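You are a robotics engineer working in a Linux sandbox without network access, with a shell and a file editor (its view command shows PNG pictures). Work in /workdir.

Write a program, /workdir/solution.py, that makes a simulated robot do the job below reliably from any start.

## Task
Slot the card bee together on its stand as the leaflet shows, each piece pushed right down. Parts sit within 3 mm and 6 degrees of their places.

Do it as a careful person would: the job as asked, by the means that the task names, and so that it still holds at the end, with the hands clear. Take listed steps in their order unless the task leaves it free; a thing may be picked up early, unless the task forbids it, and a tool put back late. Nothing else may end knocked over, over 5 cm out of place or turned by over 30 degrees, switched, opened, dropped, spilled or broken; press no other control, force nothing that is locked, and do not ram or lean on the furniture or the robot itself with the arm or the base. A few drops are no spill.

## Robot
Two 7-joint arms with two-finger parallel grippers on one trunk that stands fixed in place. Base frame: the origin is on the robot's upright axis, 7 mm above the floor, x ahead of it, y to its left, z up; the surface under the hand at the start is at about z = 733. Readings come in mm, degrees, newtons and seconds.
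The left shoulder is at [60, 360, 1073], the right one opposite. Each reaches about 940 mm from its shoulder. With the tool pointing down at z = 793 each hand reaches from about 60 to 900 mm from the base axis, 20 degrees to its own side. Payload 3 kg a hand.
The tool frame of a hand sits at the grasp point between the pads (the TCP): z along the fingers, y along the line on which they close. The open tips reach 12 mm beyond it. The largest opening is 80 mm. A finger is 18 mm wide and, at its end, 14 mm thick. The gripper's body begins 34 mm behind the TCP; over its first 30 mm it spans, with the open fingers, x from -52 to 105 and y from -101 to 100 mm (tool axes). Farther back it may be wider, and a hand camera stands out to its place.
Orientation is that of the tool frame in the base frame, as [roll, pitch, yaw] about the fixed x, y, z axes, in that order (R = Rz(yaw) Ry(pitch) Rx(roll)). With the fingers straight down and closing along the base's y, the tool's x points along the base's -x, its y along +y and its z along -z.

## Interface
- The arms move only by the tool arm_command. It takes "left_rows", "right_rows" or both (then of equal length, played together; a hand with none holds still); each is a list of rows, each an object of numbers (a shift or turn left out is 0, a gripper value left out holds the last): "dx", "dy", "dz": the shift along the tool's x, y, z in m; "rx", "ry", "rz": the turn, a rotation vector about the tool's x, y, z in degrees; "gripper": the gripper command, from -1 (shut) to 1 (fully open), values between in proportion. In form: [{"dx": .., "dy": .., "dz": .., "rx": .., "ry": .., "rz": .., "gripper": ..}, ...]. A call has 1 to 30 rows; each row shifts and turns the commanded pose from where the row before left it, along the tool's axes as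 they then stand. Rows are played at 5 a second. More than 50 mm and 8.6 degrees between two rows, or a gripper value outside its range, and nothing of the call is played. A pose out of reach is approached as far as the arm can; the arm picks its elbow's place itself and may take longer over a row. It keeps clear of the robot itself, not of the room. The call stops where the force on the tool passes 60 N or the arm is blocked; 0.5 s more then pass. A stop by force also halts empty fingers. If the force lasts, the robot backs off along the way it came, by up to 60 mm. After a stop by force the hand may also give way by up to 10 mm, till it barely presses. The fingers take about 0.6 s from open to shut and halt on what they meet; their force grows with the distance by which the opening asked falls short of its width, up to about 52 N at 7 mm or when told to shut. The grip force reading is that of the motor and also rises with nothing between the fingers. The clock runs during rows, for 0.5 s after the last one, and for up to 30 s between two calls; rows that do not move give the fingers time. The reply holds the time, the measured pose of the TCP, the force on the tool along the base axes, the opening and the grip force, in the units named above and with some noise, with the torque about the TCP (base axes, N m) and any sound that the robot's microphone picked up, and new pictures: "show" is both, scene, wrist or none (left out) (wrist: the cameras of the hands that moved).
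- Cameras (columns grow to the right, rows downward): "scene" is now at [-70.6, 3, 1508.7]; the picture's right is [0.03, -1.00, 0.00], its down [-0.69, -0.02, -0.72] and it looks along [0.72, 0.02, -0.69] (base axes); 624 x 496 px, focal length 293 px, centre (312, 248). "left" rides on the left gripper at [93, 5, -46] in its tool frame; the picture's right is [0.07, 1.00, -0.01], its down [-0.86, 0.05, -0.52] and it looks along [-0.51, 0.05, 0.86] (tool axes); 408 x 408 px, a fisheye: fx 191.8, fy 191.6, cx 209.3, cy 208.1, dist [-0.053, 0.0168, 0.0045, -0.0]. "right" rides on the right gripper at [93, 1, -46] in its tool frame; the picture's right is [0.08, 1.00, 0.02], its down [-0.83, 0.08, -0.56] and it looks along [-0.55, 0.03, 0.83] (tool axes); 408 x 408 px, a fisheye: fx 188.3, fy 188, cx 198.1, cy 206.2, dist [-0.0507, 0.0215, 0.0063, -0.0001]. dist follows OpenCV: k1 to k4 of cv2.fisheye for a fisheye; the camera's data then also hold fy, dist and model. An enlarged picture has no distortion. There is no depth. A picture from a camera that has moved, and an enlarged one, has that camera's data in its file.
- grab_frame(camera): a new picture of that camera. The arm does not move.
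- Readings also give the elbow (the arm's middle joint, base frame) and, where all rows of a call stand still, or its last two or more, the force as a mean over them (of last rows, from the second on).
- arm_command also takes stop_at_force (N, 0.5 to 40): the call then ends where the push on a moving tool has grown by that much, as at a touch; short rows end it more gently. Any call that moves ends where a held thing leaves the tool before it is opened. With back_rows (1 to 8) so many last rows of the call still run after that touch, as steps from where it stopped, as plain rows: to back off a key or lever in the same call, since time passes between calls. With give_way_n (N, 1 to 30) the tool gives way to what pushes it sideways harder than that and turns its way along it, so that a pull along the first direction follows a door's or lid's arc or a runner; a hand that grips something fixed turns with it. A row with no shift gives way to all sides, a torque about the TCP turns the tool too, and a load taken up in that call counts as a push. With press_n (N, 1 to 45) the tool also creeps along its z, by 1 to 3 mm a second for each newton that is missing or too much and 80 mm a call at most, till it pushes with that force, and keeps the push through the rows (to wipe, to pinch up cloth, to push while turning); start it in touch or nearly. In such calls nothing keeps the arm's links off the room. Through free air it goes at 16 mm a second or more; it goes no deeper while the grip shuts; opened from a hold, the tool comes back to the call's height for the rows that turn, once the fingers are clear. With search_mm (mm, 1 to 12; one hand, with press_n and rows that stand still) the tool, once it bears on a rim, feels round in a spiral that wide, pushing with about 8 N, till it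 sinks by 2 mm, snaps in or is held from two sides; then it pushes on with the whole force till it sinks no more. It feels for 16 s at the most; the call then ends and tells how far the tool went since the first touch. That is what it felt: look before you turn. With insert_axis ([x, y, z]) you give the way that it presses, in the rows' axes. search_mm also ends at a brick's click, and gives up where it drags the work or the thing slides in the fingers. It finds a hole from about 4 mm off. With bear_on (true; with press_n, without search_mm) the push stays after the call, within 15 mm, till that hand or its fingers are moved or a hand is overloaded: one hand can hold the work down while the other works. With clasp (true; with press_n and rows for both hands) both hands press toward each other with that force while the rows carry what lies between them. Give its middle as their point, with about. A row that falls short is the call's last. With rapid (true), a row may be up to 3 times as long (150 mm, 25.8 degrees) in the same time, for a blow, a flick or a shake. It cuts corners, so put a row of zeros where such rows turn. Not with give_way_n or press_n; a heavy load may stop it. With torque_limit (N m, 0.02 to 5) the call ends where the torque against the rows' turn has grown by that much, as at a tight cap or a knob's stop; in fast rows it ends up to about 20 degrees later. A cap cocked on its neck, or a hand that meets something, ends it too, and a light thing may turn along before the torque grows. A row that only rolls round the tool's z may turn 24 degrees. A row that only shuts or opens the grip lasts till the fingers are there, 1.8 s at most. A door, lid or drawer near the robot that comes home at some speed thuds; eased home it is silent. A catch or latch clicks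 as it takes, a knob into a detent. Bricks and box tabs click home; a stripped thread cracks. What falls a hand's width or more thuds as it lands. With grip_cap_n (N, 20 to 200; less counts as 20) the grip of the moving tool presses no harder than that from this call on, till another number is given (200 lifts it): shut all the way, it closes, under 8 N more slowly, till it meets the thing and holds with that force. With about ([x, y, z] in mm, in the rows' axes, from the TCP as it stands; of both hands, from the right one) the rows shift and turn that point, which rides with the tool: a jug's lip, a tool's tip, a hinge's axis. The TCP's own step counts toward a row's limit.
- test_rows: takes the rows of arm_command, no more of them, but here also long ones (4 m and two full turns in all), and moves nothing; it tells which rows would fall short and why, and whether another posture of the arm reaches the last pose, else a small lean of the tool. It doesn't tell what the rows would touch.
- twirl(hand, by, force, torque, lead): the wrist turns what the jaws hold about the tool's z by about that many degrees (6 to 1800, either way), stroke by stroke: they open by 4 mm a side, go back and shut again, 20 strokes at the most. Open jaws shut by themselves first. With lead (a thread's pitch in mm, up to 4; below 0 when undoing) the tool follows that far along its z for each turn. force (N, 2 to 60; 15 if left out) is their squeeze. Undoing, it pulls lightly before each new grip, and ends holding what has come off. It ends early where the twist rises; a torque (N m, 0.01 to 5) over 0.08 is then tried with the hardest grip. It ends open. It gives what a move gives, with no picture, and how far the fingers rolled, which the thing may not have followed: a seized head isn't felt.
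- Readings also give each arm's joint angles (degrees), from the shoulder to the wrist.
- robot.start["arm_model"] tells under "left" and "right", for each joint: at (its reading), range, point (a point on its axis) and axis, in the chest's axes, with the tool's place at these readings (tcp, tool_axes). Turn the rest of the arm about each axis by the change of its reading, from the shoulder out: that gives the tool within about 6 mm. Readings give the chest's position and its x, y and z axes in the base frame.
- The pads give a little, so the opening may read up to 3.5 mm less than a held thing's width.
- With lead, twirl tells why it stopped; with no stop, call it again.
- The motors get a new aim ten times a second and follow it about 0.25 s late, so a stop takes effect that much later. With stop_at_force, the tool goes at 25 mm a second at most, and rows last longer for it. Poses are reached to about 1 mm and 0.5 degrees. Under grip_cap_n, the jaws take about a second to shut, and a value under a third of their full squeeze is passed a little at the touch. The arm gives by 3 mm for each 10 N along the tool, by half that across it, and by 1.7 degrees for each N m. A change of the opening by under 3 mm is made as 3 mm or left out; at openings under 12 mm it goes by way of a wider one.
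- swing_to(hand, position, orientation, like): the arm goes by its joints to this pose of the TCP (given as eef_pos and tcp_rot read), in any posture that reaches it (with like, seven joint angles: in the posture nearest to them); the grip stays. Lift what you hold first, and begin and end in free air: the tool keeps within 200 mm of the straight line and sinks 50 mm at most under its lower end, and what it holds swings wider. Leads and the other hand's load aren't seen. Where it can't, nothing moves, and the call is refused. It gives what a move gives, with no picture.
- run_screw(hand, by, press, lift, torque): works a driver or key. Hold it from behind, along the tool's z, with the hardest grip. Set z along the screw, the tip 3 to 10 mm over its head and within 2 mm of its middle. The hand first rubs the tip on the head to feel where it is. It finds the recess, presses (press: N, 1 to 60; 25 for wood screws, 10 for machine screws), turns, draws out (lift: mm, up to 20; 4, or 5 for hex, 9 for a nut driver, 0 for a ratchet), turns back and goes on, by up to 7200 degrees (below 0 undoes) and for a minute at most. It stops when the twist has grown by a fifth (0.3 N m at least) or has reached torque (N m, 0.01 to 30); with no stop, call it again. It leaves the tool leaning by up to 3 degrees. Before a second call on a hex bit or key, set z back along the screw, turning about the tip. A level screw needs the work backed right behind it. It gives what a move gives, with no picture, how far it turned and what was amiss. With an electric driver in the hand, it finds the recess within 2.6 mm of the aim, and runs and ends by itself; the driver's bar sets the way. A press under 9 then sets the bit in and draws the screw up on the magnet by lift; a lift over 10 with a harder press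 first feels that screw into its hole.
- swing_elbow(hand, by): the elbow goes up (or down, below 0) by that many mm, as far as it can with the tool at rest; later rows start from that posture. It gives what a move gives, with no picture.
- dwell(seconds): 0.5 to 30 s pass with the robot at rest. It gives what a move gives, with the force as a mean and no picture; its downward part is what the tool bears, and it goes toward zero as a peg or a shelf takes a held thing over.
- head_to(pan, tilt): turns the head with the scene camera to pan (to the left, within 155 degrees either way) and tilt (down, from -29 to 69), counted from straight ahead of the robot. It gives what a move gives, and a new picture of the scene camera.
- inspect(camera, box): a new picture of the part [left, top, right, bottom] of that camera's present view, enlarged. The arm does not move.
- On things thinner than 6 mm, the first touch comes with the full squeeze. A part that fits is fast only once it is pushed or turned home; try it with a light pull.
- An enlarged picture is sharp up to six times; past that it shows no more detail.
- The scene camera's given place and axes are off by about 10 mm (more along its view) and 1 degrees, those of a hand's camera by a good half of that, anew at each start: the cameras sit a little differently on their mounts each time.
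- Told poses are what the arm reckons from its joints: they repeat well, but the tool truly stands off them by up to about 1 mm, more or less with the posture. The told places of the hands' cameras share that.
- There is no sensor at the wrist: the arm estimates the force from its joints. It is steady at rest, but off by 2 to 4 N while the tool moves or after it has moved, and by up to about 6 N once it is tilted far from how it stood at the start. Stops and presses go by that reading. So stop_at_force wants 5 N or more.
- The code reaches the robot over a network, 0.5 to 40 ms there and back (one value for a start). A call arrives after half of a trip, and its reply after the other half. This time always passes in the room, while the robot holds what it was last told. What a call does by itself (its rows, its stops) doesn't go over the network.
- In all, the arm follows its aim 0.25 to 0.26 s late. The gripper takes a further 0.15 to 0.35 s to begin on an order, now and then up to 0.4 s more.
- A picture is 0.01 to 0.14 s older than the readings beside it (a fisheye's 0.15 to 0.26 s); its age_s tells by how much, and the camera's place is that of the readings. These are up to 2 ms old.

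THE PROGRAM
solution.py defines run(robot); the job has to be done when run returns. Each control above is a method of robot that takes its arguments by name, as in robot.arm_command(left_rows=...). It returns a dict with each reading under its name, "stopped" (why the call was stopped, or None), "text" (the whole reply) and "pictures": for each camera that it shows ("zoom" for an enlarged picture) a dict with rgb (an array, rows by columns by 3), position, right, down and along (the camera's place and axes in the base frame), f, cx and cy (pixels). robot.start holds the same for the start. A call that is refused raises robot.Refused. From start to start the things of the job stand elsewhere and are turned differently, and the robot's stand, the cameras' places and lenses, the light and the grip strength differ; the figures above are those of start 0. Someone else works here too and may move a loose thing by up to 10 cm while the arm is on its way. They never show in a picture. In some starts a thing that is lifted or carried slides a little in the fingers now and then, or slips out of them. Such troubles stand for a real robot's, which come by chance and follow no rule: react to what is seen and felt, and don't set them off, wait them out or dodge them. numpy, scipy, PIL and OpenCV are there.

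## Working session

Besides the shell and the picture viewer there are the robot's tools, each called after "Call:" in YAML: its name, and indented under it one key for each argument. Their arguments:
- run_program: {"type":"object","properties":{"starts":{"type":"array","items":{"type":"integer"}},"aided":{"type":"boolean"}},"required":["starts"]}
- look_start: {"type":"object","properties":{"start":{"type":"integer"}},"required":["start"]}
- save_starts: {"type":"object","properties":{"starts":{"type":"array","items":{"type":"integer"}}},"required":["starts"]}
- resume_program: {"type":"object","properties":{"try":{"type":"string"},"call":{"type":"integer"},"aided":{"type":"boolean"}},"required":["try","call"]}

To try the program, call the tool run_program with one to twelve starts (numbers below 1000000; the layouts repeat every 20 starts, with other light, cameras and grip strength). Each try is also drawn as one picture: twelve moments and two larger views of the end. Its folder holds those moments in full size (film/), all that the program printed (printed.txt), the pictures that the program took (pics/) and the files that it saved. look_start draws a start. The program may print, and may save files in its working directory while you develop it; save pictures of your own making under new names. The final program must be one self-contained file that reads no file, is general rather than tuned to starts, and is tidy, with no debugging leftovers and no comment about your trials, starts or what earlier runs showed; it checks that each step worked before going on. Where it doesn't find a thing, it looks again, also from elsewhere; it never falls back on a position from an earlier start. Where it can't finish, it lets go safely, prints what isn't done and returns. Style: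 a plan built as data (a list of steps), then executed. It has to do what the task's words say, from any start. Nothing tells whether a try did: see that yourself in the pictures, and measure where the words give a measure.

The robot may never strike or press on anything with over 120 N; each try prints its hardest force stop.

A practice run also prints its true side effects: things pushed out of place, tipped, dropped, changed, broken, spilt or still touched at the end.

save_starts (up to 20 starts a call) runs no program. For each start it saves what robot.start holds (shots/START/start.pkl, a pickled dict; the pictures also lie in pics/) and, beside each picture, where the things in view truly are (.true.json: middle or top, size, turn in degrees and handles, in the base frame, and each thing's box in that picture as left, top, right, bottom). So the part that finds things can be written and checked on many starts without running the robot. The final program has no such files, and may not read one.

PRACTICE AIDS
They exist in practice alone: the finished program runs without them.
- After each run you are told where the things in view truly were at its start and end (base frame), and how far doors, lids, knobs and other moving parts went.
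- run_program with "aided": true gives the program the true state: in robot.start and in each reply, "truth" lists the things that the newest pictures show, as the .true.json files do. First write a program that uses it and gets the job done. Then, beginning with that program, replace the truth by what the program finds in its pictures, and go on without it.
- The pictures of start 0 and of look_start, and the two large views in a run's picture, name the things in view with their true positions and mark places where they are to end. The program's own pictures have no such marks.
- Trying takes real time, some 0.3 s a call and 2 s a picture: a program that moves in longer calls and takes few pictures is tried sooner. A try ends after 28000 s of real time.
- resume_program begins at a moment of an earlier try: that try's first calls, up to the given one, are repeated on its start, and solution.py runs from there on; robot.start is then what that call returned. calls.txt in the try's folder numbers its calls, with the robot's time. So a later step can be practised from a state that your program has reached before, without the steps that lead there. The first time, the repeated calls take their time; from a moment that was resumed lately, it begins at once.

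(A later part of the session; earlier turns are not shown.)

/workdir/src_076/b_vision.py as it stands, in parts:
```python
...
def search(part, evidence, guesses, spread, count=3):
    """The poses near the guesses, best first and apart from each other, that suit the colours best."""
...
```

```bash
cd /workdir && cat src/d_scene.py
```

```text
# ---------------------------------------------------------------------------- keeping track of the work

ON_TABLE = np.array([1, 1, 0, 0, 0, 0.5])
IN_PLANE = np.array([1, 0, 1, 0, 1.5, 0])
ANYHOW = np.array([1, 1, 1, 2.5, 2.5, 2.5])
PLAY = np.array([0.4, 0.4, 0.4, 1.0, 1.0, 2.0])
ARM_ERROR = np.array([0.7, 0.7, 0.7, 0, 0, 0])
MOUNT_ERROR = np.array([4, 4, 6, 0.4, 0.4, 0.4])
SEEN, SURE = 0.5, 0.7
PAD_GIVE = 0.9


def table_poses(xs, ys, headings):
    x, y, heading = np.array(list(itertools.product(xs, ys, headings)), float).T
    return poses_from(np.c_[x, y, np.zeros((len(x), 3)), heading])


def scatter(pose, ranges, count):
    """Poses spread evenly round a pose, by up to so much along and about its axes."""
    return pose @ poses_from(np.random.default_rng(1).uniform(-1, 1, (count, 6)) * ranges)


def fares(spots, toll):
    """The cost of going straight from each spot to each other one; `toll` prices each mm by its place."""
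    return 20 + norm(spots[:, None] - spots) * toll(np.linspace(spots[:, None], spots[None], 16)).mean(axis=0)


class Workshop:
    """The robot's cameras and its picture of where everything is."""

    def __init__(self, robot):
        self.robot = robot
        self.arm, self.helper = self.arms = Arm(robot, "left"), Arm(robot, "right")
        self.cameras = {owner: Camera() for owner in (*self.arms, None)}
        self.scene_lens = robot.start["pictures"]["scene"]
        self.size = Size()
        self.table = Frame(local=shift(z=738))
        self.slab = Part(SLAB, parent=self.table)
        self.rack, self.stand = (Part(shape, self.size, self.table) for shape in (RACK, STAND))
        self.pieces = [Part(shape, self.size, self.rack) for shape, *_ in STOCK]
        self.things, self.searched = [], []
        self.rack_home = None
        self.swerves = itertools.cycle((0, 25, -25, 12, -12))
        self.variety = np.random.default_rng(0)

    def with_things(self, parts):
        return self.things + [part for part in parts if part not in self.things]

    def others(self, part):
        return [thing for thing in self.things if not thing.rides_on(part)]

    def riders(self, part):
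        return [thing for thing in self.things if thing.rides_on(part)]

    @property
    def held(self):
        return next((piece for piece in self.pieces if piece.parent is self.arm.tool), None)

    @property
    def bay(self):
        """The working arm's free place on the table: the left corner, or for the right arm the middle."""
        along = -150 if self.arm.side > 0 else self.slab.inside((400, 100, 0))[1]
        return self.slab.outside((140 if self.arm.side > 0 else 90, along, 0))

    # -- looking

    def look(self, arm, target, radius):
        """An enlarged picture of what lies within `radius` of the target; without an arm, from the head."""
        if arm and arm.swaying:
            arm.play([{}])
        lens = arm.lens if arm else self.scene_lens
        pose = (arm.tool.pose @ arm.camera_in_tool if arm else camera_pose(lens)) @ self.cameras[arm].mount.local
        local = moved(np.linalg.inv(pose), target)
        extent = np.array(lens["rgb"].shape[1::-1])
        half = extent * np.clip(lens["f"] * np.arctan(radius / norm(local)) / extent[1], 1 / 12, 0.3)
        centre = np.clip(pixels_of(lens, local), half, extent - half)
        box = np.rint(np.r_[centre - half, centre + half]).astype(int).tolist()
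        picture = self.robot.inspect(camera=arm.name if arm else "scene", box=box)["pictures"]["zoom"]
        hands = [part for one in self.arms for part in one.parts if one is not arm or part.shape is FINGER]
        return View(picture, self.cameras[arm], hands, self.things, self.table_spots())

    def table_spots(self):
        spots = (self.table.pose @ table_poses(range(250, 850, 10), range(-600, 800, 10), [0]))[:, :3, 3]
        return spots[self.inland(spots) > 10]

    def travel(self, arm, pose):
        """Takes a hand to a pose, over the top of everything."""
        height = max(self.table.place[2] + 235, min(arm.tool.place[2], pose[2, 3]))
        up, over = (shift(z=max(0, height - end[2, 3])) @ end for end in (arm.tool.pose, pose))
        if arm.move(up, over):
            arm.straighten(over)
        if norm(arm.tool.place - over[:3, 3]) > 25:
            raise Trouble(f"the {arm.name} arm did not get to its aim")
        arm.go(over, pose)

    def park(self, arm):
        """Takes a hand out of the way; one that may hold something stays over the table."""
        laden = arm is self.arm and arm.opening < 60
        pose = pointing_down(self.bay + 235 * UP if laden else (500, 620 * arm.side, 1000), 180)
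        if np.abs(step_between(arm.tool.pose, pose)).max() > 10:
            self.travel(arm, pose)

    def park_both(self):
        self.park(self.helper)
        self.park(self.arm)

    def touch_down(self, arm, pose):
        """Lowers the finger tips gently through a pose; returns how far above it they met something, or None."""
        arm.go(pose @ shift(z=-30), shift(z=10) @ pose, pace=15)
        untouched = arm.move(shift(z=-9) @ pose, pace=0.8, stop_at_force=6)
        return None if untouched else arm.tool.place[2] - pose[2, 3]

    def lookout(self, arm, target, heading, distance, slope=1.4, lean=0):
        """The tool pose from which the hand's camera looks down on the target from `heading`."""
        eye = target + distance * unit(towards(heading) + slope * UP)
        return pointing_down(eye, heading) @ turn("y", lean) @ shift(*-arm.camera_in_tool[:3, 3])

    def look_from(self, arm, target, heading, distance, radius):
        self.travel(arm, self.lookout(arm, target, heading, distance))
        return self.look(arm, target, radius)

    def look_round(self, target, radius):
        """Views of a place from the head, and from two sides by the nearer hand."""
        arm = self.helper if self.held else min(self.arms, key=lambda arm: arm.distance_to(target))
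        headings = [heading for heading in range(60, 301, 10) if arm.reaches(self.lookout(arm, target, heading, 320))]
        views, middle = [self.look(None, target, radius)], 180 + next(self.swerves)
        for wish in (middle + 40 * arm.side, middle - 40 * arm.side)[:len(headings)]:
            views.append(self.look_from(arm, target, min(headings, key=lambda one: abs(one - wish)), 320, radius))
        self.park(arm)
        return views

    # -- fitting

    def fit(self, parts, views, free, reach, tries=200):
        fit(list(itertools.product(parts, views)), free, self.with_things(parts), reach, tries)

    def belief(self, part, views):
        """From 0 to 1: how well the views bear out the part's edges and colours, and if it can rest so."""
        things = self.with_things([part])
        belief = agreement(part, views, things) * min(1.0, colour_share(part, views, things) / 0.75)
        if part in self.pieces and part.parent is self.table and (part.shape is not BODY or part.pose[2, 2] < 0.9):
            gap = self.clearance(part.skin, [np.eye(4)], self.others(part) + [self.slab])[0]
            middle_plane = part.outside(part.shape.skin * (1, 0, 1))
            shared = sum((thing.distance(middle_plane) < 0).mean() for thing in self.others(part))
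            belief *= np.interp(gap, (-7, -2.5, 4, 10), (0.3, 1, 1, 0.7)) * np.interp(shared, (0.3, 0.6), (1, 0.4))
        return belief

    def try_poses(self, part, views, poses, spread, tries=400):
        """Fits the part from each pose and keeps the best result; returns the belief in it."""
        results = []
        for pose in poses:
            part.put(pose, part.parent)
            self.fit([part], views, {part: np.multiply(spread, 0.6)}, 1.5 * max(spread[:3]), tries)
            results.append((self.belief(part, views), part.local))
        belief, part.local = max(results, key=lambda result: result[0])
        return belief

    def evidence_for(self, part, views):
        return [Evidence(view, part, self.others(part) + [self.slab] * (part in self.pieces)) for view in views]

    def find(self, part, views, guesses, spread, count=3):
        """Leaves the part where it is or puts it near a guess, as the views bear out best; returns the belief in it."""
        poses = search(part, self.evidence_for(part, views), guesses, spread, count)
        return self.try_poses(part, views, [part.pose, *poses], spread)

    def find_turn(self, piece, views, spread):
        """Tries a disc every way round in its plane, since only its slots and its flat tell."""
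        angles = range(0, 360, 15) if piece.shape in (LARGE_DISC, YELLOW_DISC, SMALL_DISC) else (0, -12, 12)
        poses = [piece.pose @ turn("y", angle) for angle in angles]
        self.try_poses(piece, views, poses, spread + (0, 0, 0, 0, 5, 0), 40)
        return self.try_poses(piece, views, [piece.pose], spread)

    # -- the first survey

    def sight_pads(self, arm):
        """Learns how a hand's camera sits from its pictures of the finger pads."""
        mount, sights, results = self.cameras[arm].mount, [], []
        for opening, aims in ((12, [0]), (80, [-45, 45])):
            arm.grip(opening)
            arm.play([{}])
            pads = [Part(PAD, local=finger.pose) for finger in arm.parts[:2]]
            for aim in moved(arm.tool.pose, [(4, y, 0) for y in aims]):
                view = self.look(arm, aim, 27)
                view.hands = pads
                sights += [(pad, view) for pad in pads if norm(pad.middle - aim) < 27]
        for guess in itertools.product((-5, 5), range(-14, 15, 4), (-14, 0, 14)):
            mount.local = shift(*guess)
            for share in (0.7, 0.3):
                fit(sights, {mount: share * MOUNT_ERROR}, [], 12 * share, 100)
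            results.append((np.mean([agreement(pad, [view], []) for pad, view in sights]), mount.local))
        merit, mount.local = max(results, key=lambda result: result[0])
        DEBUG('pads', arm.name, step_between(np.eye(4), mount.local), sorted(round(r[0], 2) for r in results)[::-1][:24:3])
        if merit < 0.35:
            raise Trouble(f"the {arm.name} hand's camera does not make out its fingers")
        return sights

    def spot_rack_and_stand(self):
        """Finds both roughly, in one wide picture of the table."""
        view = self.look(None, moved(self.table.pose, (620, -40, 0)), 480)
        for part, headings in ((self.rack, range(-140, -39, 10)), (self.stand, range(-170, 0, 20))):
            guesses = self.table.pose @ table_poses(range(420, 880, 15), range(-520, 520, 15), headings)
            part.put(search(part, self.evidence_for(part, [view]), guesses, 10 * ON_TABLE, 1)[0], self.table)
            if colour_share(part, [view], self.things) < 0.4:
                raise Trouble(f"the {part.shape.name} was not found")
            self.things.append(part)
        if self.stand.pose[1, 0] > 0:  # the stand is the same from both ends; the tail goes right, as in the leaflet
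            self.stand.local = self.stand.local @ turn("z", 180)
        return view

    def measure_stand(self, views):
        """Fits the stand, and with it the table's height and the size of the kit."""
        guesses = scatter(self.stand.pose, (50, 40, 16, 0, 0, 15), 20000)
        evidence = [Evidence(view, self.stand, []) for view in views]
        pose = search(self.stand, evidence, guesses, (4, 4, 4, 0, 0, 3), 1)[0]
        self.table.local = shift(z=pose[2, 3])
        self.stand.put(pose, self.table)
        for share in (1.0, 0.3):
            self.fit([self.stand], views, {self.stand: 3 * share * ON_TABLE, self.table: (0, 0, 4 * share, 0, 0, 0),
                                           self.size: 0.05 * share, **{view.stance: 2 * ARM_ERROR for view in views}},
                     12 * share, 2000)
        if self.belief(self.stand, views) < SEEN:
            raise Trouble("the stand was not found")

    def align_scene_camera(self, wide, views, spotted):
        """Learns how the scene camera sits from the rack and the stand, which the hands have measured."""
        mount = self.cameras[None].mount
        error = (self.rack.place + self.stand.place) / 2 - spotted
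        mount.local = mount.local @ shift(*error @ wide.pose[:3, :3])
        self.fit([self.rack, self.stand], [wide], {mount: (6, 6, 25, 0, 0, 1.2)}, 30, 3000)
        self.fit([self.rack, self.stand], views, {mount: (10, 10, 10, 0.6, 0.6, 0.6)}, 10, 300)

    def find_standing(self, piece, views):
        """Fits a piece that stands upright in or beside its holder; returns the belief in it."""
        shape, x, y, _, across = STOCK[self.pieces.index(piece)]
        foot = shape.skin[shape.skin[:, 2] < shape.low[2] + 1].mean(axis=0)
        holder = self.rack.pose @ shift(*np.multiply((x, y, 8), self.size.value)) @ turn("z", 90 * across)
        guesses = holder @ table_poses((-7, 7), (-13, -8, 0, 8, 13), (-9, 9)) @ shift(*-foot * self.size.value)
        self.try_poses(piece, views, guesses, (6, 4, 0.5, 1, 1, 8), 200)
        return self.try_poses(piece, views, [piece.pose], (2.5, 2.5, 0.5, 2, 1, 4))

    def find_table_edge(self, view, ends, inward, slides, turns=(0,)):
        """Slides the table's outline till the line between `ends` lies where the top first gives way."""
        steps = np.array([[*np.multiply(inward, slide), 0, 0, angle] for slide in slides for angle in turns])
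        poses, line = self.slab.pose @ poses_from(steps), np.linspace(*ends, 40)

        def merits(poses):
            inner, outer = (swept(poses, line + np.multiply(inward, offset)) for offset in (3, -3))
            seen = view.shows(outer.reshape(-1, 3), self.things + view.hands).reshape(len(poses), -1)
            inner, outer = view.pixels(inner), view.pixels(outer)
            change = norm(np.log((sample(view.image, inner) + 1) / (sample(view.image, outer) + 1)))
            return (np.minimum(change, 0.12) * seen * (view.colour_at(TABLE, inner) > 0.45)).sum(1) / (seen.sum(1) + 4)

        merit = batchwise(merits, poses, 500)
        plain = merit > 0.75 * merit.max()
        depth = steps[:, :3] @ inward
        self.slab.put(poses[np.argmax(merit * (depth > depth[plain].max() - 6))], self.table)

    def find_table(self, front_view, side_view):
        self.slab.local = np.eye(4)
        self.find_table_edge(front_view, ((0, -250, 0), (0, 250, 0)), (1, 0, 0), range(150, 480, 2),
                             np.arange(-15, 15, 0.25))
        self.find_table_edge(side_view, ((20, 0, 0), (600, 0, 0)), (0, -1, 0), range(-1000, -400, 2))

    def fit_all(self, sights, hand_views, height_spread):
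        """Fits the things, their size and the cameras' mounts together."""
        for view in hand_views:
            view.stance.local = np.eye(4)
        fit(sights, {self.table: (0, 0, height_spread, 0, 0, 0), self.size: 0.01,
                     **{thing: (1, 1, 1, 1, 0.5, 1) if thing in self.pieces else ON_TABLE for thing in self.things},
                     **{camera.mount: MOUNT_ERROR / 2 for camera in self.cameras.values()},
                     **{view.stance: ARM_ERROR for view in hand_views}}, self.things, 4, 1)

    def feel_table(self):
        """Measures the table's height by a light touch near the rack."""
        spots = self.table_spots()
        spots = spots[(self.inland(spots) > 50) & (self.off_work(spots) > 130) & (self.arm.distance_to(spots) > 350)]
        if len(spots):
            pose = pressing(spots[np.argmin(norm(spots - self.rack.outside((-80, -120, 0))))], 180, 0)
            self.travel(self.arm, pose @ shift(z=-100))
            height = self.touch_down(self.arm, pose)
            DEBUG('felt', height)
            if height is not None:
                self.table.local = shift(z=height + PAD_GIVE) @ self.table.local

    def survey(self):
        """Finds the table, the rack, the stand and the pieces, and learns how the cameras sit."""
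        left, right = self.arms
        self.things, self.size.value, swerve = [], 1.0, next(self.swerves)
        self.cameras = {owner: Camera() for owner in self.cameras}
        self.slab.local = shift(390, 600)
        self.park_both()
        self.scene_lens = self.robot.head_to(pan=0, tilt=48)["pictures"]["scene"]
        wide = self.spot_rack_and_stand()
        spotted = (self.rack.place + self.stand.place) / 2
        rack_aim, stand_aim = self.rack.place + 30 * UP, self.stand.place + 15 * UP
        scene_views = [self.look(None, rack_aim, 170), self.look(None, stand_aim, 100)]
        table_views = [self.look(None, moved(self.table.pose, aim), 260) for aim in ((320, 0, 0), (560, 720, 0))]
        pad_sights = self.sight_pads(left) + self.sight_pads(right)
        rack_views = [self.look_from(left, rack_aim, 145 + swerve / 2, 350, 210)]
        self.park(left)
        rack_views.append(self.look_from(right, rack_aim, 220 + swerve / 2, 350, 210))
        stand_views = [self.look_from(right, stand_aim, heading + swerve, 310, 115) for heading in (170, 255)]

        self.measure_stand(stand_views)
        self.find(self.rack, rack_views, scatter(self.rack.pose, (60, 60, 0, 0, 0, 60), 20000), 6 * ON_TABLE, 2)
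        self.fit([self.rack], rack_views, {self.rack: 2 * ON_TABLE, self.size: 0.01,
                                           **{view.stance: 2 * ARM_ERROR for view in rack_views}}, 6, 500)
        self.align_scene_camera(wide, scene_views, spotted)
        rack_views.append(scene_views[0])
        for piece in self.pieces:
            if self.find_standing(piece, rack_views) > SEEN:
                self.things.append(piece)
        stock = self.things[2:]
        hand_views = rack_views[:2] + stand_views
        sights = [*pad_sights, *itertools.product([self.rack, self.stand], hand_views + scene_views),
                  *itertools.product(stock, rack_views)]
        self.fit_all(sights, hand_views, 2)
        self.find_table(*table_views)
        self.feel_table()
        self.fit_all(sights, hand_views, 0)
        DEBUG('survey', [round(self.belief(t, rack_views), 2) for t in self.things], views=table_views, extra=[self.slab])
        sights = [*itertools.product([self.rack], rack_views),
                  *itertools.product([self.stand], stand_views + scene_views[1:])]
        if min(self.belief(part, [view]) for part, view in sights) < 0.45:
            raise Trouble("the views of the rack and the stand do not agree")
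        self.things = [thing for thing in self.things if thing not in stock or self.belief(thing, rack_views) > SEEN]
        self.rack_home = self.rack.local[:3, 3]
        for camera in self.cameras.values():
            camera.tint_range = (0.03, 0.06, 0.7)

    # -- finding things again

    def lose(self, piece):
        piece.put(piece.pose, self.table)
        self.things.remove(piece)

    def refind(self, base):
        """Finds the rack or the stand again, and checks which pieces are still in place on it."""
        riders, radius = self.riders(base), norm(base.shape.high) + 35
        view = self.look(None, base.place + 30 * UP, radius + 110)
        self.fit(riders, [view], {base: 4 * ON_TABLE}, 12, 600)
        if self.belief(base, [view]) < SURE:
            self.find(base, [view], scatter(base.pose, (140, 140, 0, 0, 0, 60), 20000), 8 * ON_TABLE, 2)
        views = self.look_round(base.place + 40 * UP, radius)
        self.fit(riders, views, {base: 3 * ON_TABLE, **{view.stance: 2 * ARM_ERROR for view in views}}, 8, 600)
        pieces = [piece for piece in riders if piece is not base]
        poses = {piece: piece.pose for piece in pieces if piece.parent is base}
        self.fit([base], views, {base: 2 * ON_TABLE}, 6, 300)
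        if self.belief(base, views) < SEEN:
            raise Trouble(f"the {base.shape.name} was not found again")
        for piece, pose in poses.items():
            piece.put(pose, base)
        if pieces:
            self.fit(pieces, views, {piece: PLAY for piece in pieces}, 2, 1)
        for piece in pieces:
            if self.belief(piece, views) < SURE and self.riders(piece) == [piece]:
                self.fit([piece], views, {piece: 3 * PLAY}, 6, 400)
        DEBUG('refind', base.shape.name, base.place, [round(self.belief(t, views), 2) for t in riders], views=views)
        for piece in [piece for piece in pieces if self.belief(piece, views) < (0.4 if base is self.stand else 0.62)]:
            self.lose(piece)
        return views

    def whereabouts(self, piece, views):
        """The places within reach where a lost piece may be, the likeliest first."""
        grid = moved(self.table.pose, np.moveaxis(np.mgrid[200:900:8, -800:900:8, 3:160:8], 0, -1))
        traces = traces_in(self.evidence_for(piece, views), grid)
        odds = gaussian_filter(traces, (1.5, 1.5, 0.7)) - gaussian_filter(traces, (6, 6, 0.7))
        odds *= (self.inland(grid) > 0) & (np.minimum(*(arm.distance_to(grid) for arm in self.arms)) < REACH + 20)
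        odds *= (grid[..., 2] < self.table.place[2] + 80) | (self.off_bee(grid) < 10)
        odds /= 1 + norm((grid - piece.middle)[..., :2]) / 300
        for place in self.searched:
            odds[norm(grid - place) < 50] /= 2
        while odds.max() > 0:
            place = grid[np.unravel_index(np.argmax(odds), odds.shape)]
            DEBUG('odds', place, round(odds.max(), 3))
            yield place
            odds[norm(grid - place) < 70] = 0

    def pin_down(self, piece, views, place):
        """Fits a piece that is somewhere about a place, however it lies; returns the belief in it."""
        radius, evidence = piece.shape.radius, self.evidence_for(piece, views)
        grid = scatter(shift(*place), (radius, radius, 50, 0, 0, 0), 60000)[:, :3, 3]
        weights = traces_in(evidence, grid) ** 2 + 1e-12
        centre = shift(*np.average(grid, 0, weights))
        middles = np.vstack([scatter(centre, (span, span, 8, 0, 0, 0), 12000) for span in (6, radius / 2)])
        spun = scatter(np.eye(4), (0, 0, 0, 0, 0, 180), 3000)
        turned = scatter(np.eye(4), (0, 0, 0, 150, 150, 150), 18000)
        turns = np.vstack([turned[::2], spun @ turn("x", 90), spun @ turn("x", -90), turned[1::2]])
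        anyhow = np.vstack([middles @ turns, middles @ turns[::-1]])
        sunk = scatter(shift(z=-40), (10, 10, 40, 0, 0, 0), 5000) @ scatter(piece.pose, (0, 0, 0, 12, 12, 12), 5000)
        guesses = np.vstack([sunk, anyhow @ shift(*-piece.shape.middle * self.size.value)])
        if self.find(piece, views, guesses, 4 * ANYHOW, 5) < SURE:
            self.try_poses(piece, views, [piece.pose, *shortlist(piece, evidence, guesses, 30)], 6 * ANYHOW, 200)
        return self.find_turn(piece, views, 2 * ANYHOW)

    def lay_flat(self, piece):
        """Puts the model of a piece flat on the table."""
        level = about(piece.middle, turn_onto(piece.upper_normal, UP))
        piece.put(shift(z=self.table.place[2] + CARD / 2 - piece.middle[2]) @ level @ piece.pose, self.table)

    def seek(self, piece, views):
        """Looks for a lost piece: closely, where its colour shows in the views given and where it was last."""
        piece.put(piece.pose, self.table)
        last, below = piece.local, np.r_[piece.middle[:2], self.table.place[2] + 20]
        places = list(itertools.islice(self.whereabouts(piece, views), 3))
        if all(norm(place - below) > 50 for place in places):
            places.insert(1, below)
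        for place in places:
            close = self.look_round(place, piece.shape.radius + 55)
            self.fit(self.things, close, {view.stance: 2 * ARM_ERROR for view in close}, 5)
            belief = max(self.pin_down(piece, close, place), self.belief(piece, close[-2:]))
            DEBUG('seek', piece.shape.name, place, piece.middle, piece.upper_normal.round(2).tolist(), belief, views=close, extra=[piece])
            if belief > 0.6:
                piece.put(piece.pose, self.table if self.off_rack(piece.middle) > 0 else self.rack)
                if piece.skin[:, 2].max() < self.table.place[2] + 7.5:
                    self.lay_flat(piece)
                self.things.append(piece)
                return
            piece.local = last
            self.searched.append(place)

    def take_stock(self):
        """Finds everything again, since a mishap may have moved any of it."""
        self.park_both()
        if self.held:
            self.refind(self.stand)
            return
        self.arm.grip(80)
        self.park(self.arm)
        views = self.refind(self.stand) + self.refind(self.rack)
        for piece in self.pieces:
            if piece.parent is self.table and piece in self.things:
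                self.lose(piece)
        lost = [piece for piece in self.pieces if piece not in self.things]
        if lost:
            views += [self.look(None, moved(self.table.pose, (560, y, 0)), 340) for y in (400, -250)]
            views.append(self.look(self.arm, moved(self.table.pose, (480, 580, 0)), 400))
        for piece in lost:
            self.seek(piece, views)

    # -- room to move

    def clearance(self, points, poses, things, enough=12.0):
        """For each pose, the least distance from the things to the points when these are carried there."""
        least, points = np.full(len(poses), float(enough)), swept(poses, points)
        low, high = points.min(axis=(0, 1)), points.max(axis=(0, 1))
        for thing in things:
            if norm(np.clip(thing.middle, low, high) - thing.middle) > 1.2 * thing.shape.radius + enough:
                continue
            local = thing.inside(points)
            near = ((local > thing.shape.low - enough) & (local < thing.shape.high + enough)).all(axis=-1)
            np.minimum.at(least, np.nonzero(near)[0], thing.shape.distance(local[near]) * thing.size.value)
        return least

    def hand_clearance(self, poses, opening, things):
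        first, second, palm = hand_parts(np.eye(4), opening)
        return np.minimum(self.clearance(np.vstack([first.skin, second.skin])[::2], poses, things),
                          self.clearance(palm.skin, poses, things + [self.slab], 16) - 4)

    def is_clear(self, poses, load, things, needed):
        """At which of the tool poses the hand and the points of its load keep far enough from the things."""
        return ((self.clearance(load, poses, things) > needed)
                & (self.hand_clearance(poses, 2 * CARD, things) > np.maximum(needed - 1.5, 0)))

    def way_through(self, stops, load, things, toll, room):
        """The cheapest clear way from the first tool pose to the last by way of some others, or None.

        `load` holds points that go with the tool, `toll` prices the places that they pass, and
        `room` tells for each distance from the start how far they have to keep from the things."""
        stops = [stops[0], *filter(self.arm.reaches, stops[1:-1]), stops[-1]]

        def is_clear(poses):
            poses = np.array([self.arm.within_reach(pose) for pose in poses])
            return self.is_clear(poses, load, things, room(norm((poses - stops[0])[:, :3, 3])))

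        turns = np.array([self.arm.wrist_turn(pose) for pose in stops])
        costs = fares(swept(stops, load).mean(axis=1), toll) + np.abs(turns[:, None] - turns) / 4
        costs[:, ~is_clear(stops)] = 0
        passed = set()
        for _ in range(120):
            before = dijkstra(costs, indices=0, return_predecessors=True)[1]
            way = [len(stops) - 1]
            while way[0] > 0:
                way.insert(0, before[way[0]])
            if way[0] < 0:
                return None
            for first, last in itertools.pairwise(way):
                if (first, last) in passed or is_clear(self.arm.poses_between(stops[first], stops[last], 7, 4)).all():
                    passed.add((first, last))
                else:
                    costs[first, last] = 0
                    break
            else:
                return [stops[index] for index in way]
        return None

    def off_rack(self, points):
        """How far outside the rack's board the points lie, seen from above."""
        return outward(np.abs(self.rack.inside(points)[..., :2]) - BOARD.high[:2]) * self.size.value

    def off_bee(self, points):
        """How far outside the room taken by the stand and the bee the points lie, seen from above."""
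        return outward(np.abs(self.stand.inside(points)[..., :2]) - (103, 45)) * self.size.value

    def off_work(self, points):
        return np.minimum(self.off_rack(points), self.off_bee(points))

    def inland(self, points):
        """How far inside the table's front and left edges the points lie."""
        return (self.slab.inside(points)[..., :2] * (1, -1)).min(axis=-1)
```

```bash
cd /workdir && sed -n 255,350p src/e_handling.py; cat src/c_robot.py; cat dev/mk.sh dev/res.sh; ls dev
```

```text
    def lift(self, piece):
        """Lifts the piece that has just been gripped clear of what it stood in."""
        arm, start, foot = self.arm, self.arm.tool.pose, piece.outside((0, 0, piece.shape.low[2] + 6))
        on_rack = self.rack.distance(piece.skin).min() < 3
        hold_down = self.is_wedged(piece) and next(self.presses_beside(), None)
        if hold_down:
            self.pull_off(piece, *hold_down)
        elif on_rack:
            self.square_to_holder(piece, foot)
        arm.rise(max(0, start[2, 3] + LIFT - arm.tool.place[2]), pace=5)
        if on_rack and not self.rack_stayed(foot, (arm.tool.place[2] - start[2, 3]) * UP):
            arm.move(start, pace=2, stop_at_force=8)
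            arm.grip(PICK_OPENING)
            raise Trouble(f"the {piece.shape.name} sticks in the rack")

    def carry(self, piece, end):
        """Takes the held piece to the tool pose `end`: clear of everything, low and over bare table where it can."""
        arm, start = self.arm, self.arm.tool.pose
        places = [start[:3, 3]]
        for heading in hand_heading(start) + np.arange(0, 360, 45):
            line = start[:3, 3] + np.outer(np.arange(10, 400, 10), towards(heading))
            places.append(line[np.argmax(self.off_work(line) > 45)])
        places += [self.rack.outside((BOARD.high + 50) * (x, y, 0)) for x in (-1, 1) for y in (-1, 1)]
        beside = [self.stand.outside(towards(heading) * (195, 125, 0)) for heading in range(0, 360, 45)]
        lifts = [shift(*place[:2] - start[:2, 3], lift) @ start for place in places for lift in (0, 25, 50, 85)]
        turned = [shift(*place[:2] - end[:2, 3], height - end[2, 3]) @ end for place in places[1:] + beside
                  for height in (start[2, 3], start[2, 3] + 85, end[2, 3])]

        def toll(spots):
            return (1 + (spots[..., 2] - self.table.place[2]) / 50 + 9 * (self.inland(spots) < 90)
                    + 8 * (self.off_work(spots) < 25))

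        way = self.way_through(lifts + turned + [end], moved(np.linalg.inv(arm.tool.pose), piece.skin[::2]),
                               self.others(piece) + [self.slab] + self.helper.parts[:3], toll,
                               lambda distance: np.minimum(1.5 + distance / 20, 7))
        DEBUG('route', way and [(pose[:3, 3] - self.table.place).round().tolist() for pose in way])
        if way is None:
            high = self.table.place[2] + 260
            way = [start, *(shift(z=high - pose[2, 3]) @ pose for pose in (start, end)), end]
        arm.go(*way[1:], pace=22, twist=6)

    # -- a piece that lies

    def stroke(self, way, opening, depth, pace=5.0, widen=0.0):
        """Lowers the finger tips till they touch, aims `depth` below the touch, and follows the way.

        What they press on is set going and let go gently, for the sake of what stands on it."""
        arm = self.arm
        arm.grip(opening)
        self.travel(arm, way[0] @ shift(z=-100))
        height = self.touch_down(arm, way[0])
        level, limit = shift(z=0 if height is None else height - depth), 35 if depth > 0 else 15
        for first, last in itertools.pairwise(way):
            onset = [first] * 4 + poses_along(first, last, 0.25, 90)[:32] if depth > 0 else []
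            if not arm.move(*level @ [first, *onset, last], pace=pace, twist=pace / 2, stop_at_force=limit):
                break
        DEBUG('stroke', arm.name, way[0][:3, 3], round(hand_heading(way[0])), round(hand_tilt(way[0])), round(opening), height and round(height, 1), step_between(level @ way[-1], arm.tool.pose)[:3], arm.force)
        arm.grip(min(opening + widen, 80))
        arm.move(shift(z=depth + 5) @ arm.tool.pose, pace=0.25 if depth > 0 else 1.5)
        arm.go(arm.tool.pose @ shift(z=-100), pace=20)

    def sight_lying(self, piece):
        """Measures a piece that lies on the table near the hand."""
        near_bee = self.off_bee(piece.middle) < 160
        self.arm.go(shift(z=120 * near_bee) @ self.arm.tool.pose,
                    pointing_down(piece.middle + (115 + 120 * near_bee) * UP, hand_heading(self.arm.tool.pose)))
        view = self.look(self.arm, piece.middle, piece.shape.radius + 45)
        before = piece.pose  # DEBUG
        if self.try_poses(piece, [view], [piece.pose], 4 * IN_PLANE) < 0.85:
            self.find(piece, [view], scatter(piece.pose, (40, 0, 40, 0, 180, 0), 10000), 4 * IN_PLANE)
            self.find_turn(piece, [view], 2 * IN_PLANE)
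        DEBUG('lying', step_between(before, piece.pose)[::2], round(self.belief(piece, [view]), 2), views=[view], extra=[self.slab])
        if self.belief(piece, [view]) < SEEN:
            raise Trouble(f"the {piece.shape.name} did not slide along")
        return view

    def push(self, piece, motions, exact=False):
        """Pushes a lying piece along an arc, by the first of the motions for which there is a cradle and room."""
        cradles, others = Cradles(piece), self.others(piece)
        for motion in motions:
            twist = logm(motion).real
            length = norm(moved(twist, piece.middle))
            arc = expm(np.linspace(0, twist, 4 * int(max(length / 60, abs(twist[1, 0]) * 6) + 1) + 1))
            inland, room = self.inland(swept(arc, [piece.middle])), self.clearance(piece.skin[::2], arc, others)
            if (length < 0.5 or inland.min() < min(inland[0], inland[-1], 45) - 1
                    or (room < np.minimum(room[0] - 0.5 + np.linspace(0, length / 20, len(arc)), 8)).any()):
                continue
            for (clear, bearing, opening), flip in itertools.product(cradles.suiting(twist, exact), (0, 180)):
                way = [clear, *arc @ bearing, motion @ clear] @ turn("z", flip)
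                if (all(map(self.arm.reaches, way)) and self.hand_clearance(way[:1], opening, [piece])[0] > 1.2
                        and self.hand_clearance(way, opening, others).min() > 2.5
                        and self.hand_clearance(way[-1:], opening + 16, others)[0] > 2.5):
                    DEBUG('push', piece.shape.name, piece.middle, moved(motion, piece.middle), round(np.degrees(twist[1, 0])))
                    self.stroke([way[0], *way[1::4], way[-1]], opening, SKIM, widen=16)
                    piece.put(motion @ piece.pose, self.table)
                    return self.sight_lying(piece)


# ---------------------------------------------------------------------------- the arms

NEAREST, REACH = 305.0, 778.0
FULL_STRETCH = 716.0
ROW_GRAIN = np.array([0.1, 0.1, 0.1, 0.01, 0.01, 0.01])


def pointing_down(place, heading):
    """The tool pose with the fingers straight down and the hand's camera towards `heading`."""
    return shift(*place) @ turn("z", heading) @ turn("x", 180)


def pressing(spot, heading, lean):
    """The tool pose in which the finger tips rest on the spot by one edge, slanting towards `heading`."""
    return pointing_down(spot, heading) @ turn("y", lean) @ shift(x=FINGER.high[0] * np.sign(lean), z=-TIP)


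def hand_heading(pose):
    return heading_of(pose[:3, 0] + np.cross(UP, pose[:3, 1]))


def hand_tilt(pose):
    return angle_between(pose[:3, 2], -UP)


def wrist_of(pose):
    return moved(pose, (0, 0, -210))


def hand_parts(pose, opening):
    fingers = [Part(FINGER, local=pose @ turn("z", side) @ shift(y=opening / 2)) for side in (0, 180)]
    return fingers + [Part(PALM, local=pose)]


class Arm:
    """One arm. Every move starts from the measured pose, so errors do not add up."""

    def __init__(self, robot, name):
        self.robot, self.name = robot, name
        self.side = 1 if name == "left" else -1
        self.shoulder = np.array([60.0, 360.0 * self.side, 1073.0])
        self.tool, self.swaying = Frame(), False
        self.read(robot.start)
        self.lens = robot.start["pictures"][name]
        self.camera_in_tool = np.linalg.inv(self.tool.pose) @ camera_pose(self.lens)

    def read(self, reply):
        self.tool.local = shift(*reply[self.name + "_eef_pos"]) @ turn("xyz", reply[self.name + "_tcp_rot"])
        self.opening = reply[self.name + "_grip_width"]
        self.force = np.array(reply[self.name + "_ft_force"])
        self.elbow = np.array(reply[self.name + "_elbow"])
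        self.joints = reply[self.name + "_joint angles"]

    @property
    def parts(self):
        """The two fingers, the palm and the links, as they stand now."""
        ends = self.shoulder, wrist_of(self.tool.pose)
        return hand_parts(self.tool.pose, self.opening) + [
            Part(LINK, local=shift(*self.elbow) @ turn_onto(UP, end - self.elbow)) for end in ends]

    def play(self, rows, **options):
        """Plays the rows; False if they were stopped."""
        for first in range(0, len(rows), 30):
            reply = self.robot.arm_command(**{self.name + "_rows": rows[first:first + 30]}, **options)
            self.read(reply)
            self.swaying = any(abs(rows[-1].get(axis, 0)) > 0.002 for axis in ("dx", "dy", "dz"))
            if reply["stopped"]:
                return False
        return True

    def poses_between(self, start, end, pace, twist):
        """Poses on the way to `end`: straight, but round the shoulder, and turning as the wrist allows."""
        swing = self.wrist_turn(end) - self.wrist_turn(start) + self.bearing(end) - self.bearing(start)
        halfway = shift(*(end - start)[:3, 3] / 2) @ about(start[:3, 3], turn("z", swing / 2)) @ start
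        legs = itertools.pairwise([start, end] if abs(swing) < 120 else [start, halfway, end])
        least = min(NEAREST, self.distance_to(start[:3, 3]), self.distance_to(end[:3, 3]))
        return [self.outwards(pose, max(0, least - self.distance_to(pose[:3, 3])))
                for leg in legs for pose in poses_along(*leg, pace, twist)]

    def poses_through(self, waypoints, pace, twist):
        poses = [self.tool.pose]
        for waypoint in waypoints:
            poses += self.poses_between(poses[-1], waypoint, pace, twist)
        return poses[1:]

    def rows_through(self, waypoints, pace, twist):
        """The arm rounds its rows, so each one makes up for the rounding of those before it."""
        rows, reached = [], self.tool.pose
        for pose in self.poses_through(waypoints, pace, twist):
            step = np.rint(step_between(reached, pose) / ROW_GRAIN) * ROW_GRAIN
            reached = reached @ poses_from(step)
            rows.append(dict(zip(("dx", "dy", "dz", "rx", "ry", "rz"), (step / (1000, 1000, 1000, 1, 1, 1)).tolist())))
        return rows

    def move(self, *waypoints, pace=40.0, twist=8.0, **options):
        """Moves through the poses by `pace` mm and `twist` degrees a row; False if it was stopped."""
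        way = map(self.within_reach, self.poses_through(waypoints, pace, twist))
        return self.play(self.rows_through(way, 1.2 * pace, 1.05 * twist), **options)

    def go(self, *waypoints, **options):
        """Moves where nothing should stop the arm."""
        if not self.move(*waypoints, **options):
            raise Trouble(f"the {self.name} arm was stopped on its way")
        if norm(self.tool.place - waypoints[-1][:3, 3]) > 12:
            raise Trouble(f"the {self.name} arm fell short of its aim")

    def rise(self, height, pace):
        self.go(shift(z=height) @ self.tool.pose, pace=pace)

    def settle(self, pose, within=(0.35, 0.35, 0.8)):
        """Corrects what is left of a move."""
        for _ in range(4):
            miss = np.abs(step_between(self.tool.pose, pose))
            if (miss[:3] < within).all() and miss[3:].max() < 0.6:
                return
            self.go(pose, pace=5)

    def grip(self, opening, **options):
        if not opening or abs(opening - self.opening) > 1:
            self.play([{"gripper": opening / 40 - 1}], **options)

    def straighten(self, pose):
        """Swings the arm back to its plain posture, with the elbow on top, if the upper arm has twisted."""
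        if abs(self.joints[2]) > 45:
            before = self.joints  # DEBUG
            plain = [-self.side * self.bearing(pose), 0, 0, 135, 0, 50, self.side * self.wrist_turn(pose) - 45]
            with contextlib.suppress(self.robot.Refused):
                self.read(self.robot.swing_to(
                    hand=self.name, position=pose[:3, 3].tolist(), like=np.array(plain).tolist(),
                    orientation=Rotation.from_matrix(pose[:3, :3]).as_euler("xyz", degrees=True).tolist()))
            DEBUG('straighten', self.name, before, self.joints)

    def raise_elbow(self):
        with contextlib.suppress(self.robot.Refused):
            self.read(self.robot.swing_elbow(hand=self.name, by=200))

    def bearing(self, pose):
        return heading_of(pose[:3, 3] - self.shoulder)

    def wrist_turn(self, pose):
        """How far the wrist is turned from the middle of its range with the tool at this pose."""
        return wrapped(hand_heading(pose) - self.bearing(pose) - (180 - 45 * self.side))

    def distance_to(self, place):
        return norm((place - self.shoulder)[..., :2])

    def stretch(self, pose):
        """How far the wrist joint is from the shoulder with the tool at this pose."""
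        way = (wrist_of(pose) - self.shoulder) @ pose[:3, :3]
        return np.hypot(norm(way[:2]) - 88, way[2])

    def outwards(self, pose, distance):
        return shift(*distance * towards(self.bearing(pose))) @ pose

    def within_reach(self, pose):
        """The pose, drawn towards the shoulder if the arm is too short for it."""
        return self.outwards(pose, min(0, FULL_STRETCH - self.stretch(pose)))

    def reaches(self, pose):
        return (self.stretch(pose) < FULL_STRETCH - 6 and self.distance_to(wrist_of(pose)) > NEAREST
                and abs(self.wrist_turn(pose)) < 150)

    def could_follow(self, waypoints):
        rows = self.rows_through(waypoints, 2000, 90)
        return "short" not in self.robot.test_rows(**{self.name + "_rows": rows})["text"]
#!/bin/sh
# dev build: sources + harness + optional test main
cd /workdir && cat src/?_*.py dev/harness.py $@ > solution.py && python -c "import solution"
#!/bin/sh
# res.sh RUN CALL [STOP]
cd /workdir; (cat dev/x_res.py; echo "STATE='/workdir/runs/$1/state$2.pkl'; STOP=${3:-0}") > /tmp/x.py; sh dev/mk.sh /tmp/x.py
aided1.py
base.py
bench_make.py
col_adapt.py
col_fit.py
col_make.py
col_plot.py
ed.py
final.py
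harness.py
judge.py
ld.py
lg.sh
lint.py
mk.sh
mont.py
r2.py
rect.py
refine.py
replay.py
res.sh
sizes.py
src_013
src_020
sv.py
t_518.py
t_809.py
t_askew.py
t_cards.py
t_col.py
t_edge.py
t_lay.py
t_lying.py
t_mem.py
t_pad.py
t_pal.py
t_push.py
t_take.py
top.py
truths.py
x_drag.py
x_inject.py
x_probe.py
x_res.py
x_room.py
x_slide.py
x_t.py
```

```bash
cd /workdir && grep -n -i "stop" runs/076_start1006/calls.txt | cut -c1-200 | head -30; sed -n 1,5p runs/076_start1006/calls.txt | cut -c1-250; ls runs/076_start1006/pics | tail -30
```

```text
1 3.7 s arm_command
2 5.4 s arm_command
3 8.6 s arm_command
4 10.3 s arm_command
5 11.3 s head_to
949_zoom.json
949_zoom.png
950_zoom.json
950_zoom.png
951_zoom.json
951_zoom.png
955_zoom.json
955_zoom.png
959_zoom.json
959_zoom.png
964_zoom.json
964_zoom.png
970_zoom.json
970_zoom.png
980_zoom.json
980_zoom.png
981_zoom.json
981_zoom.png
984_zoom.json
984_zoom.png
987_zoom.json
987_zoom.png
990_zoom.json
990_zoom.png
991_zoom.json
991_zoom.png
994_zoom.json
994_zoom.png
997_zoom.json
997_zoom.png
```

```bash
cd /workdir && python - <<'E'
import glob,re
fs=sorted(glob.glob('runs/076_start1006/pics/*_zoom.png'),key=lambda f:int(re.search(r'(\d+)_zoom',f).group(1)))
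ns=[int(re.search(r'(\d+)_zoom',f).group(1)) for f in fs]
print(len(ns)); print(ns)
E
cat dev/mont.py; cat dev/harness.py; cat dev/x_res.py; cat dev/lg.sh
```

```text
282
[7, 8, 9, 10, 11, 15, 18, 19, 23, 26, 27, 31, 38, 42, 47, 84, 85, 89, 92, 100, 110, 114, 119, 122, 133, 136, 138, 141, 143, 160, 161, 166, 170, 176, 180, 182, 185, 187, 198, 199, 204, 207, 214, 217, 219, 222, 224, 238, 239, 244, 247, 257, 259, 261, 264, 266, 283, 284, 289, 293, 299, 301, 303, 306, 308, 320, 321, 326, 329, 336, 338, 340, 343, 345, 356, 357, 362, 368, 378, 379, 385, 388, 394, 407, 408, 411, 415, 418, 419, 422, 426, 429, 430, 431, 432, 436, 440, 446, 453, 456, 473, 474, 477, 480, 483, 484, 487, 490, 494, 495, 496, 497, 501, 505, 515, 538, 553, 567, 583, 600, 601, 605, 608, 611, 612, 615, 618, 621, 622, 623, 624, 627, 630, 635, 641, 645, 660, 661, 664, 667, 670, 672, 675, 678, 681, 682, 683, 684, 688, 692, 697, 702, 705, 717, 718, 722, 725, 729, 730, 733, 736, 739, 740, 741, 742, 747, 751, 756, 761, 771, 772, 775, 778, 781, 782, 786, 789, 792, 793, 794, 795, 799, 803, 808, 813, 823, 824, 828, 831, 834, 835, 838, 841, 844, 845, 846, 847, 851, 855, 860, 865, 876, 877, 880, 883, 886, 887, 890, 893, 896, 897, 898, 899, 903, 907, 912, 917, 928, 929, 932, 935, 938, 939, 942, 945, 948, 949, 950, 951, 955, 959, 964, 970, 980, 981, 984, 987, 990, 991, 994, 997, 1000, 1001, 1002, 1003, 1007, 1011, 1016, 1022, 1026, 1037, 1038, 1041, 1045, 1048, 1049, 1053, 1056, 1059, 1060, 1061, 1062, 1066, 1070, 1076, 1081, 1091, 1092, 1095, 1098, 1101, 1102, 1105, 1108, 1111, 1112, 1113, 1114, 1118, 1122, 1127, 1133]
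import sys
from PIL import Image
out=sys.argv[1]; cols=int(sys.argv[2]); sc=float(sys.argv[3]); fs=sys.argv[4:]
ims=[Image.open(f).convert('RGB') for f in fs]
ims=[i.resize((int(i.width*sc),int(i.height*sc)),Image.LANCZOS) for i in ims]
w=max(i.width for i in ims);h=max(i.height for i in ims)
W=Image.new('RGB',(cols*w,((len(ims)+cols-1)//cols)*h))
for k,i in enumerate(ims): W.paste(i,((k%cols)*w,(k//cols)*h))
W.save(out)


# ======================= dev harness
import pickle, time, traceback, os, copy
np.set_printoptions(precision=1, suppress=True, linewidth=200, legacy='1.25')
class G: limit=2200; log=None; b=None; n=0; calls=0; truth={}; t0=time.time(); clock=0
def _draw(view, things, sc):
    im=cv2.resize(view.lens['rgb'],None,fx=sc,fy=sc,interpolation=cv2.INTER_CUBIC)
    for p in things:
        m=match_edges(p,view,things+view.hands,0)
        ok=((np.abs(m.offsets)<np.maximum(1.3,.4*norm(m.gains))[:,None])*m.strengths).max(axis=1,initial=0)>0.2
        for (u,v),o in zip((view.pixels(m.points)+.5)*sc-.5,ok):
            cv2.circle(im,(int(u*16),int(v*16)),8,(0,255,255) if o else (255,0,255),-1,cv2.LINE_AA,4)
    return im
def DEBUG(*a, views=None, extra=()):
    if G.log is None: G.log=open('log.txt','w')
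    if views:
        G.n+=1; a+=(f'[d{G.n:03d}]',)
        cv2.imwrite(f'd{G.n:03d}.jpg',np.hstack([_draw(v,G.b.with_things(list(extra)),700/v.extent[1])[:700] for v in views])[...,::-1])
    print(f'{G.calls}|{time.time()-G.t0:.0f}s',*a,file=G.log,flush=True)
def STEP(b,title,done,troubled):
    G.b=b; DEBUG('=====',title,'(recover)'*troubled); b.done_=[PLAN.index(x) for x in done]; SAVE(b)
def LOAD(robot,path):
    b=Builder.__new__(Builder); b.variety=np.random.default_rng(0); b.__dict__.update(_U(open(path,'rb')).load()); G.b=b
    for a in b.arms: a.play([{}])
    b.done={PLAN[i] for i in b.done_}
    return b,b.done
class _P(pickle.Pickler):
    def persistent_id(s,o):
        if isinstance(o,Spy): return 'robot'
        if isinstance(o,(Shape,type)):
            for k,v in globals().items():
                if v is o and k!='Rotation': return k
class _U(pickle.Unpickler):
    def persistent_load(s,k): return G.robot if k=='robot' else PLAN[k][-1] if isinstance(k,int) else globals()[k]
def SAVE(b):
    d={k:v for k,v in b.__dict__.items() if k!='done'}
    _P(open(f'state{G.calls}.pkl','wb')).dump(d)
class Spy:
    def __init__(s,r): s.r=r; s.start=r.start; s.Refused=r.Refused
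    def __getattr__(s,n):
        def f(**k):
            if G.calls>G.limit: raise SystemError('call limit')
            try: r=getattr(s.r,n)(**k)
            except s.Refused as e: DEBUG('REFUSED',n,e); raise
            finally: G.calls+=1
            x=[l for l in r['text'].split('\n') if not l.startswith(('right_','left_','chest','head','clock')) and 'of its own' not in l and 'stops so far' not in l and l.strip()[-1:]!='N']
            if (r.get('stopped') or 'heard' in r['text'] or 'short by' in r['text']) and n!='test_rows':
                h='left' if 'left_rows' in k or k.get('hand')=='left' else 'right'
                DEBUG('  !',n,{a:b for a,b in k.items() if 'rows' not in a},' '.join(x)[:300],r.get(h+'_eef_pos'),r.get(h+'_ft_force'),r.get(h+'_grip_width'),*([r.get(h+'_tcp_rot'),r.get(h+'_joint angles')] if 'short by' in r['text'] else []))
            return r
        return f
_run=run
def run(robot):
    G.robot=Spy(robot); G.t0=time.time(); pickle.dump(robot.start,open('start.pkl','wb'))
    try: (MAIN if 'MAIN' in globals() else _run)(G.robot)
    except Exception: print(traceback.format_exc()[-120:]); DEBUG(traceback.format_exc())
    if G.b:
        SAVE(G.b); DEBUG('END k',round(G.b.size.value,3),'z',G.b.table.place[2].round(1),'slab',G.b.slab.place,heading_of(G.b.slab.pose[:,0]).round(1),'cpu',round(time.process_time()))

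def TRUE(robot,name,near=None):
    T=robot.grab_frame(camera='scene')['truth']; T=T['things'] if isinstance(T,dict) else T
    T=[t for t in T if name in t['name']]
    t=min(T,key=lambda t:0 if near is None else norm(np.array(t['centre'])-near))
    return np.array([*t['centre'],t['yaw'],t['tilt']],float)
def MAIN(robot):
    b,done=LOAD(robot,STATE)
    if not hasattr(b,'rack_home'):
        d=b.__dict__.pop('rack_drawn',np.zeros(3)); b.rack_home=b.rack.local[:3,3]-d; b.stand_set=True; b.searched=[]
    if STOP: del PLAN[STOP:]
    G.limit=800
    for _ in range(3):
        try: b.recover(); break
        except Trouble as t: print(t)
    print(len(execute(PLAN,b)),"steps left")
#!/bin/sh
# brief log: lg.sh RUN [from-call] [to-call]
grep -vE "sight \[|seated|home |take |  bee |route|changed by|straighten|odds|=====.*[^)]$| post " /workdir/runs/$1/log.txt | awk -F'|' -v a=${2:-0} -v b=${3:-99999} '$1>=a && $1<=b' | sed 's/; the commanded pose[^[]*/ /; s/stops so far: [0-9]*, the hardest at//; s/  */ /g; s/\.0,/,/g' | cut -c1-180
```

```bash
cd /workdir && cat > dev/montn.py <<'E'
import sys
from PIL import Image, ImageDraw
out, run, cols, h = sys.argv[1], sys.argv[2], int(sys.argv[3]), int(sys.argv[4])
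ims=[]
for n in sys.argv[5:]:
    i=Image.open(f'/workdir/runs/{run}/pics/{int(n):03d}_zoom.png').convert('RGB')
    s=min(i.size); i=i.crop(((i.width-s)//2,(i.height-s)//2,(i.width+s)//2,(i.height+s)//2)).resize((h,h),Image.LANCZOS)
    d=ImageDraw.Draw(i); d.rectangle((0,0,34,12),fill='black'); d.text((2,0),n,fill='white'); ims.append(i)
W=Image.new('RGB',(cols*h,((len(ims)+cols-1)//cols)*h))
for k,i in enumerate(ims): W.paste(i,((k%cols)*h,(k//cols)*h))
W.save(out)
E
python dev/montn.py tmp/m1.png 076_start1006 6 260 356 357 362 368 378 379 385 388 394 407 408 411 415 418 419 422 426 429 430 431 432 436 440 446 453 456 473 474 477 480
python dev/montn.py tmp/m2.png 076_start1006 6 260 501 505 515 538 553 567 583 600 601 627 630 635 641 645 660 661 688 692 697 702 705 747 751 756 761 1118 1122 1127 1133
```

```text
(no output)
```

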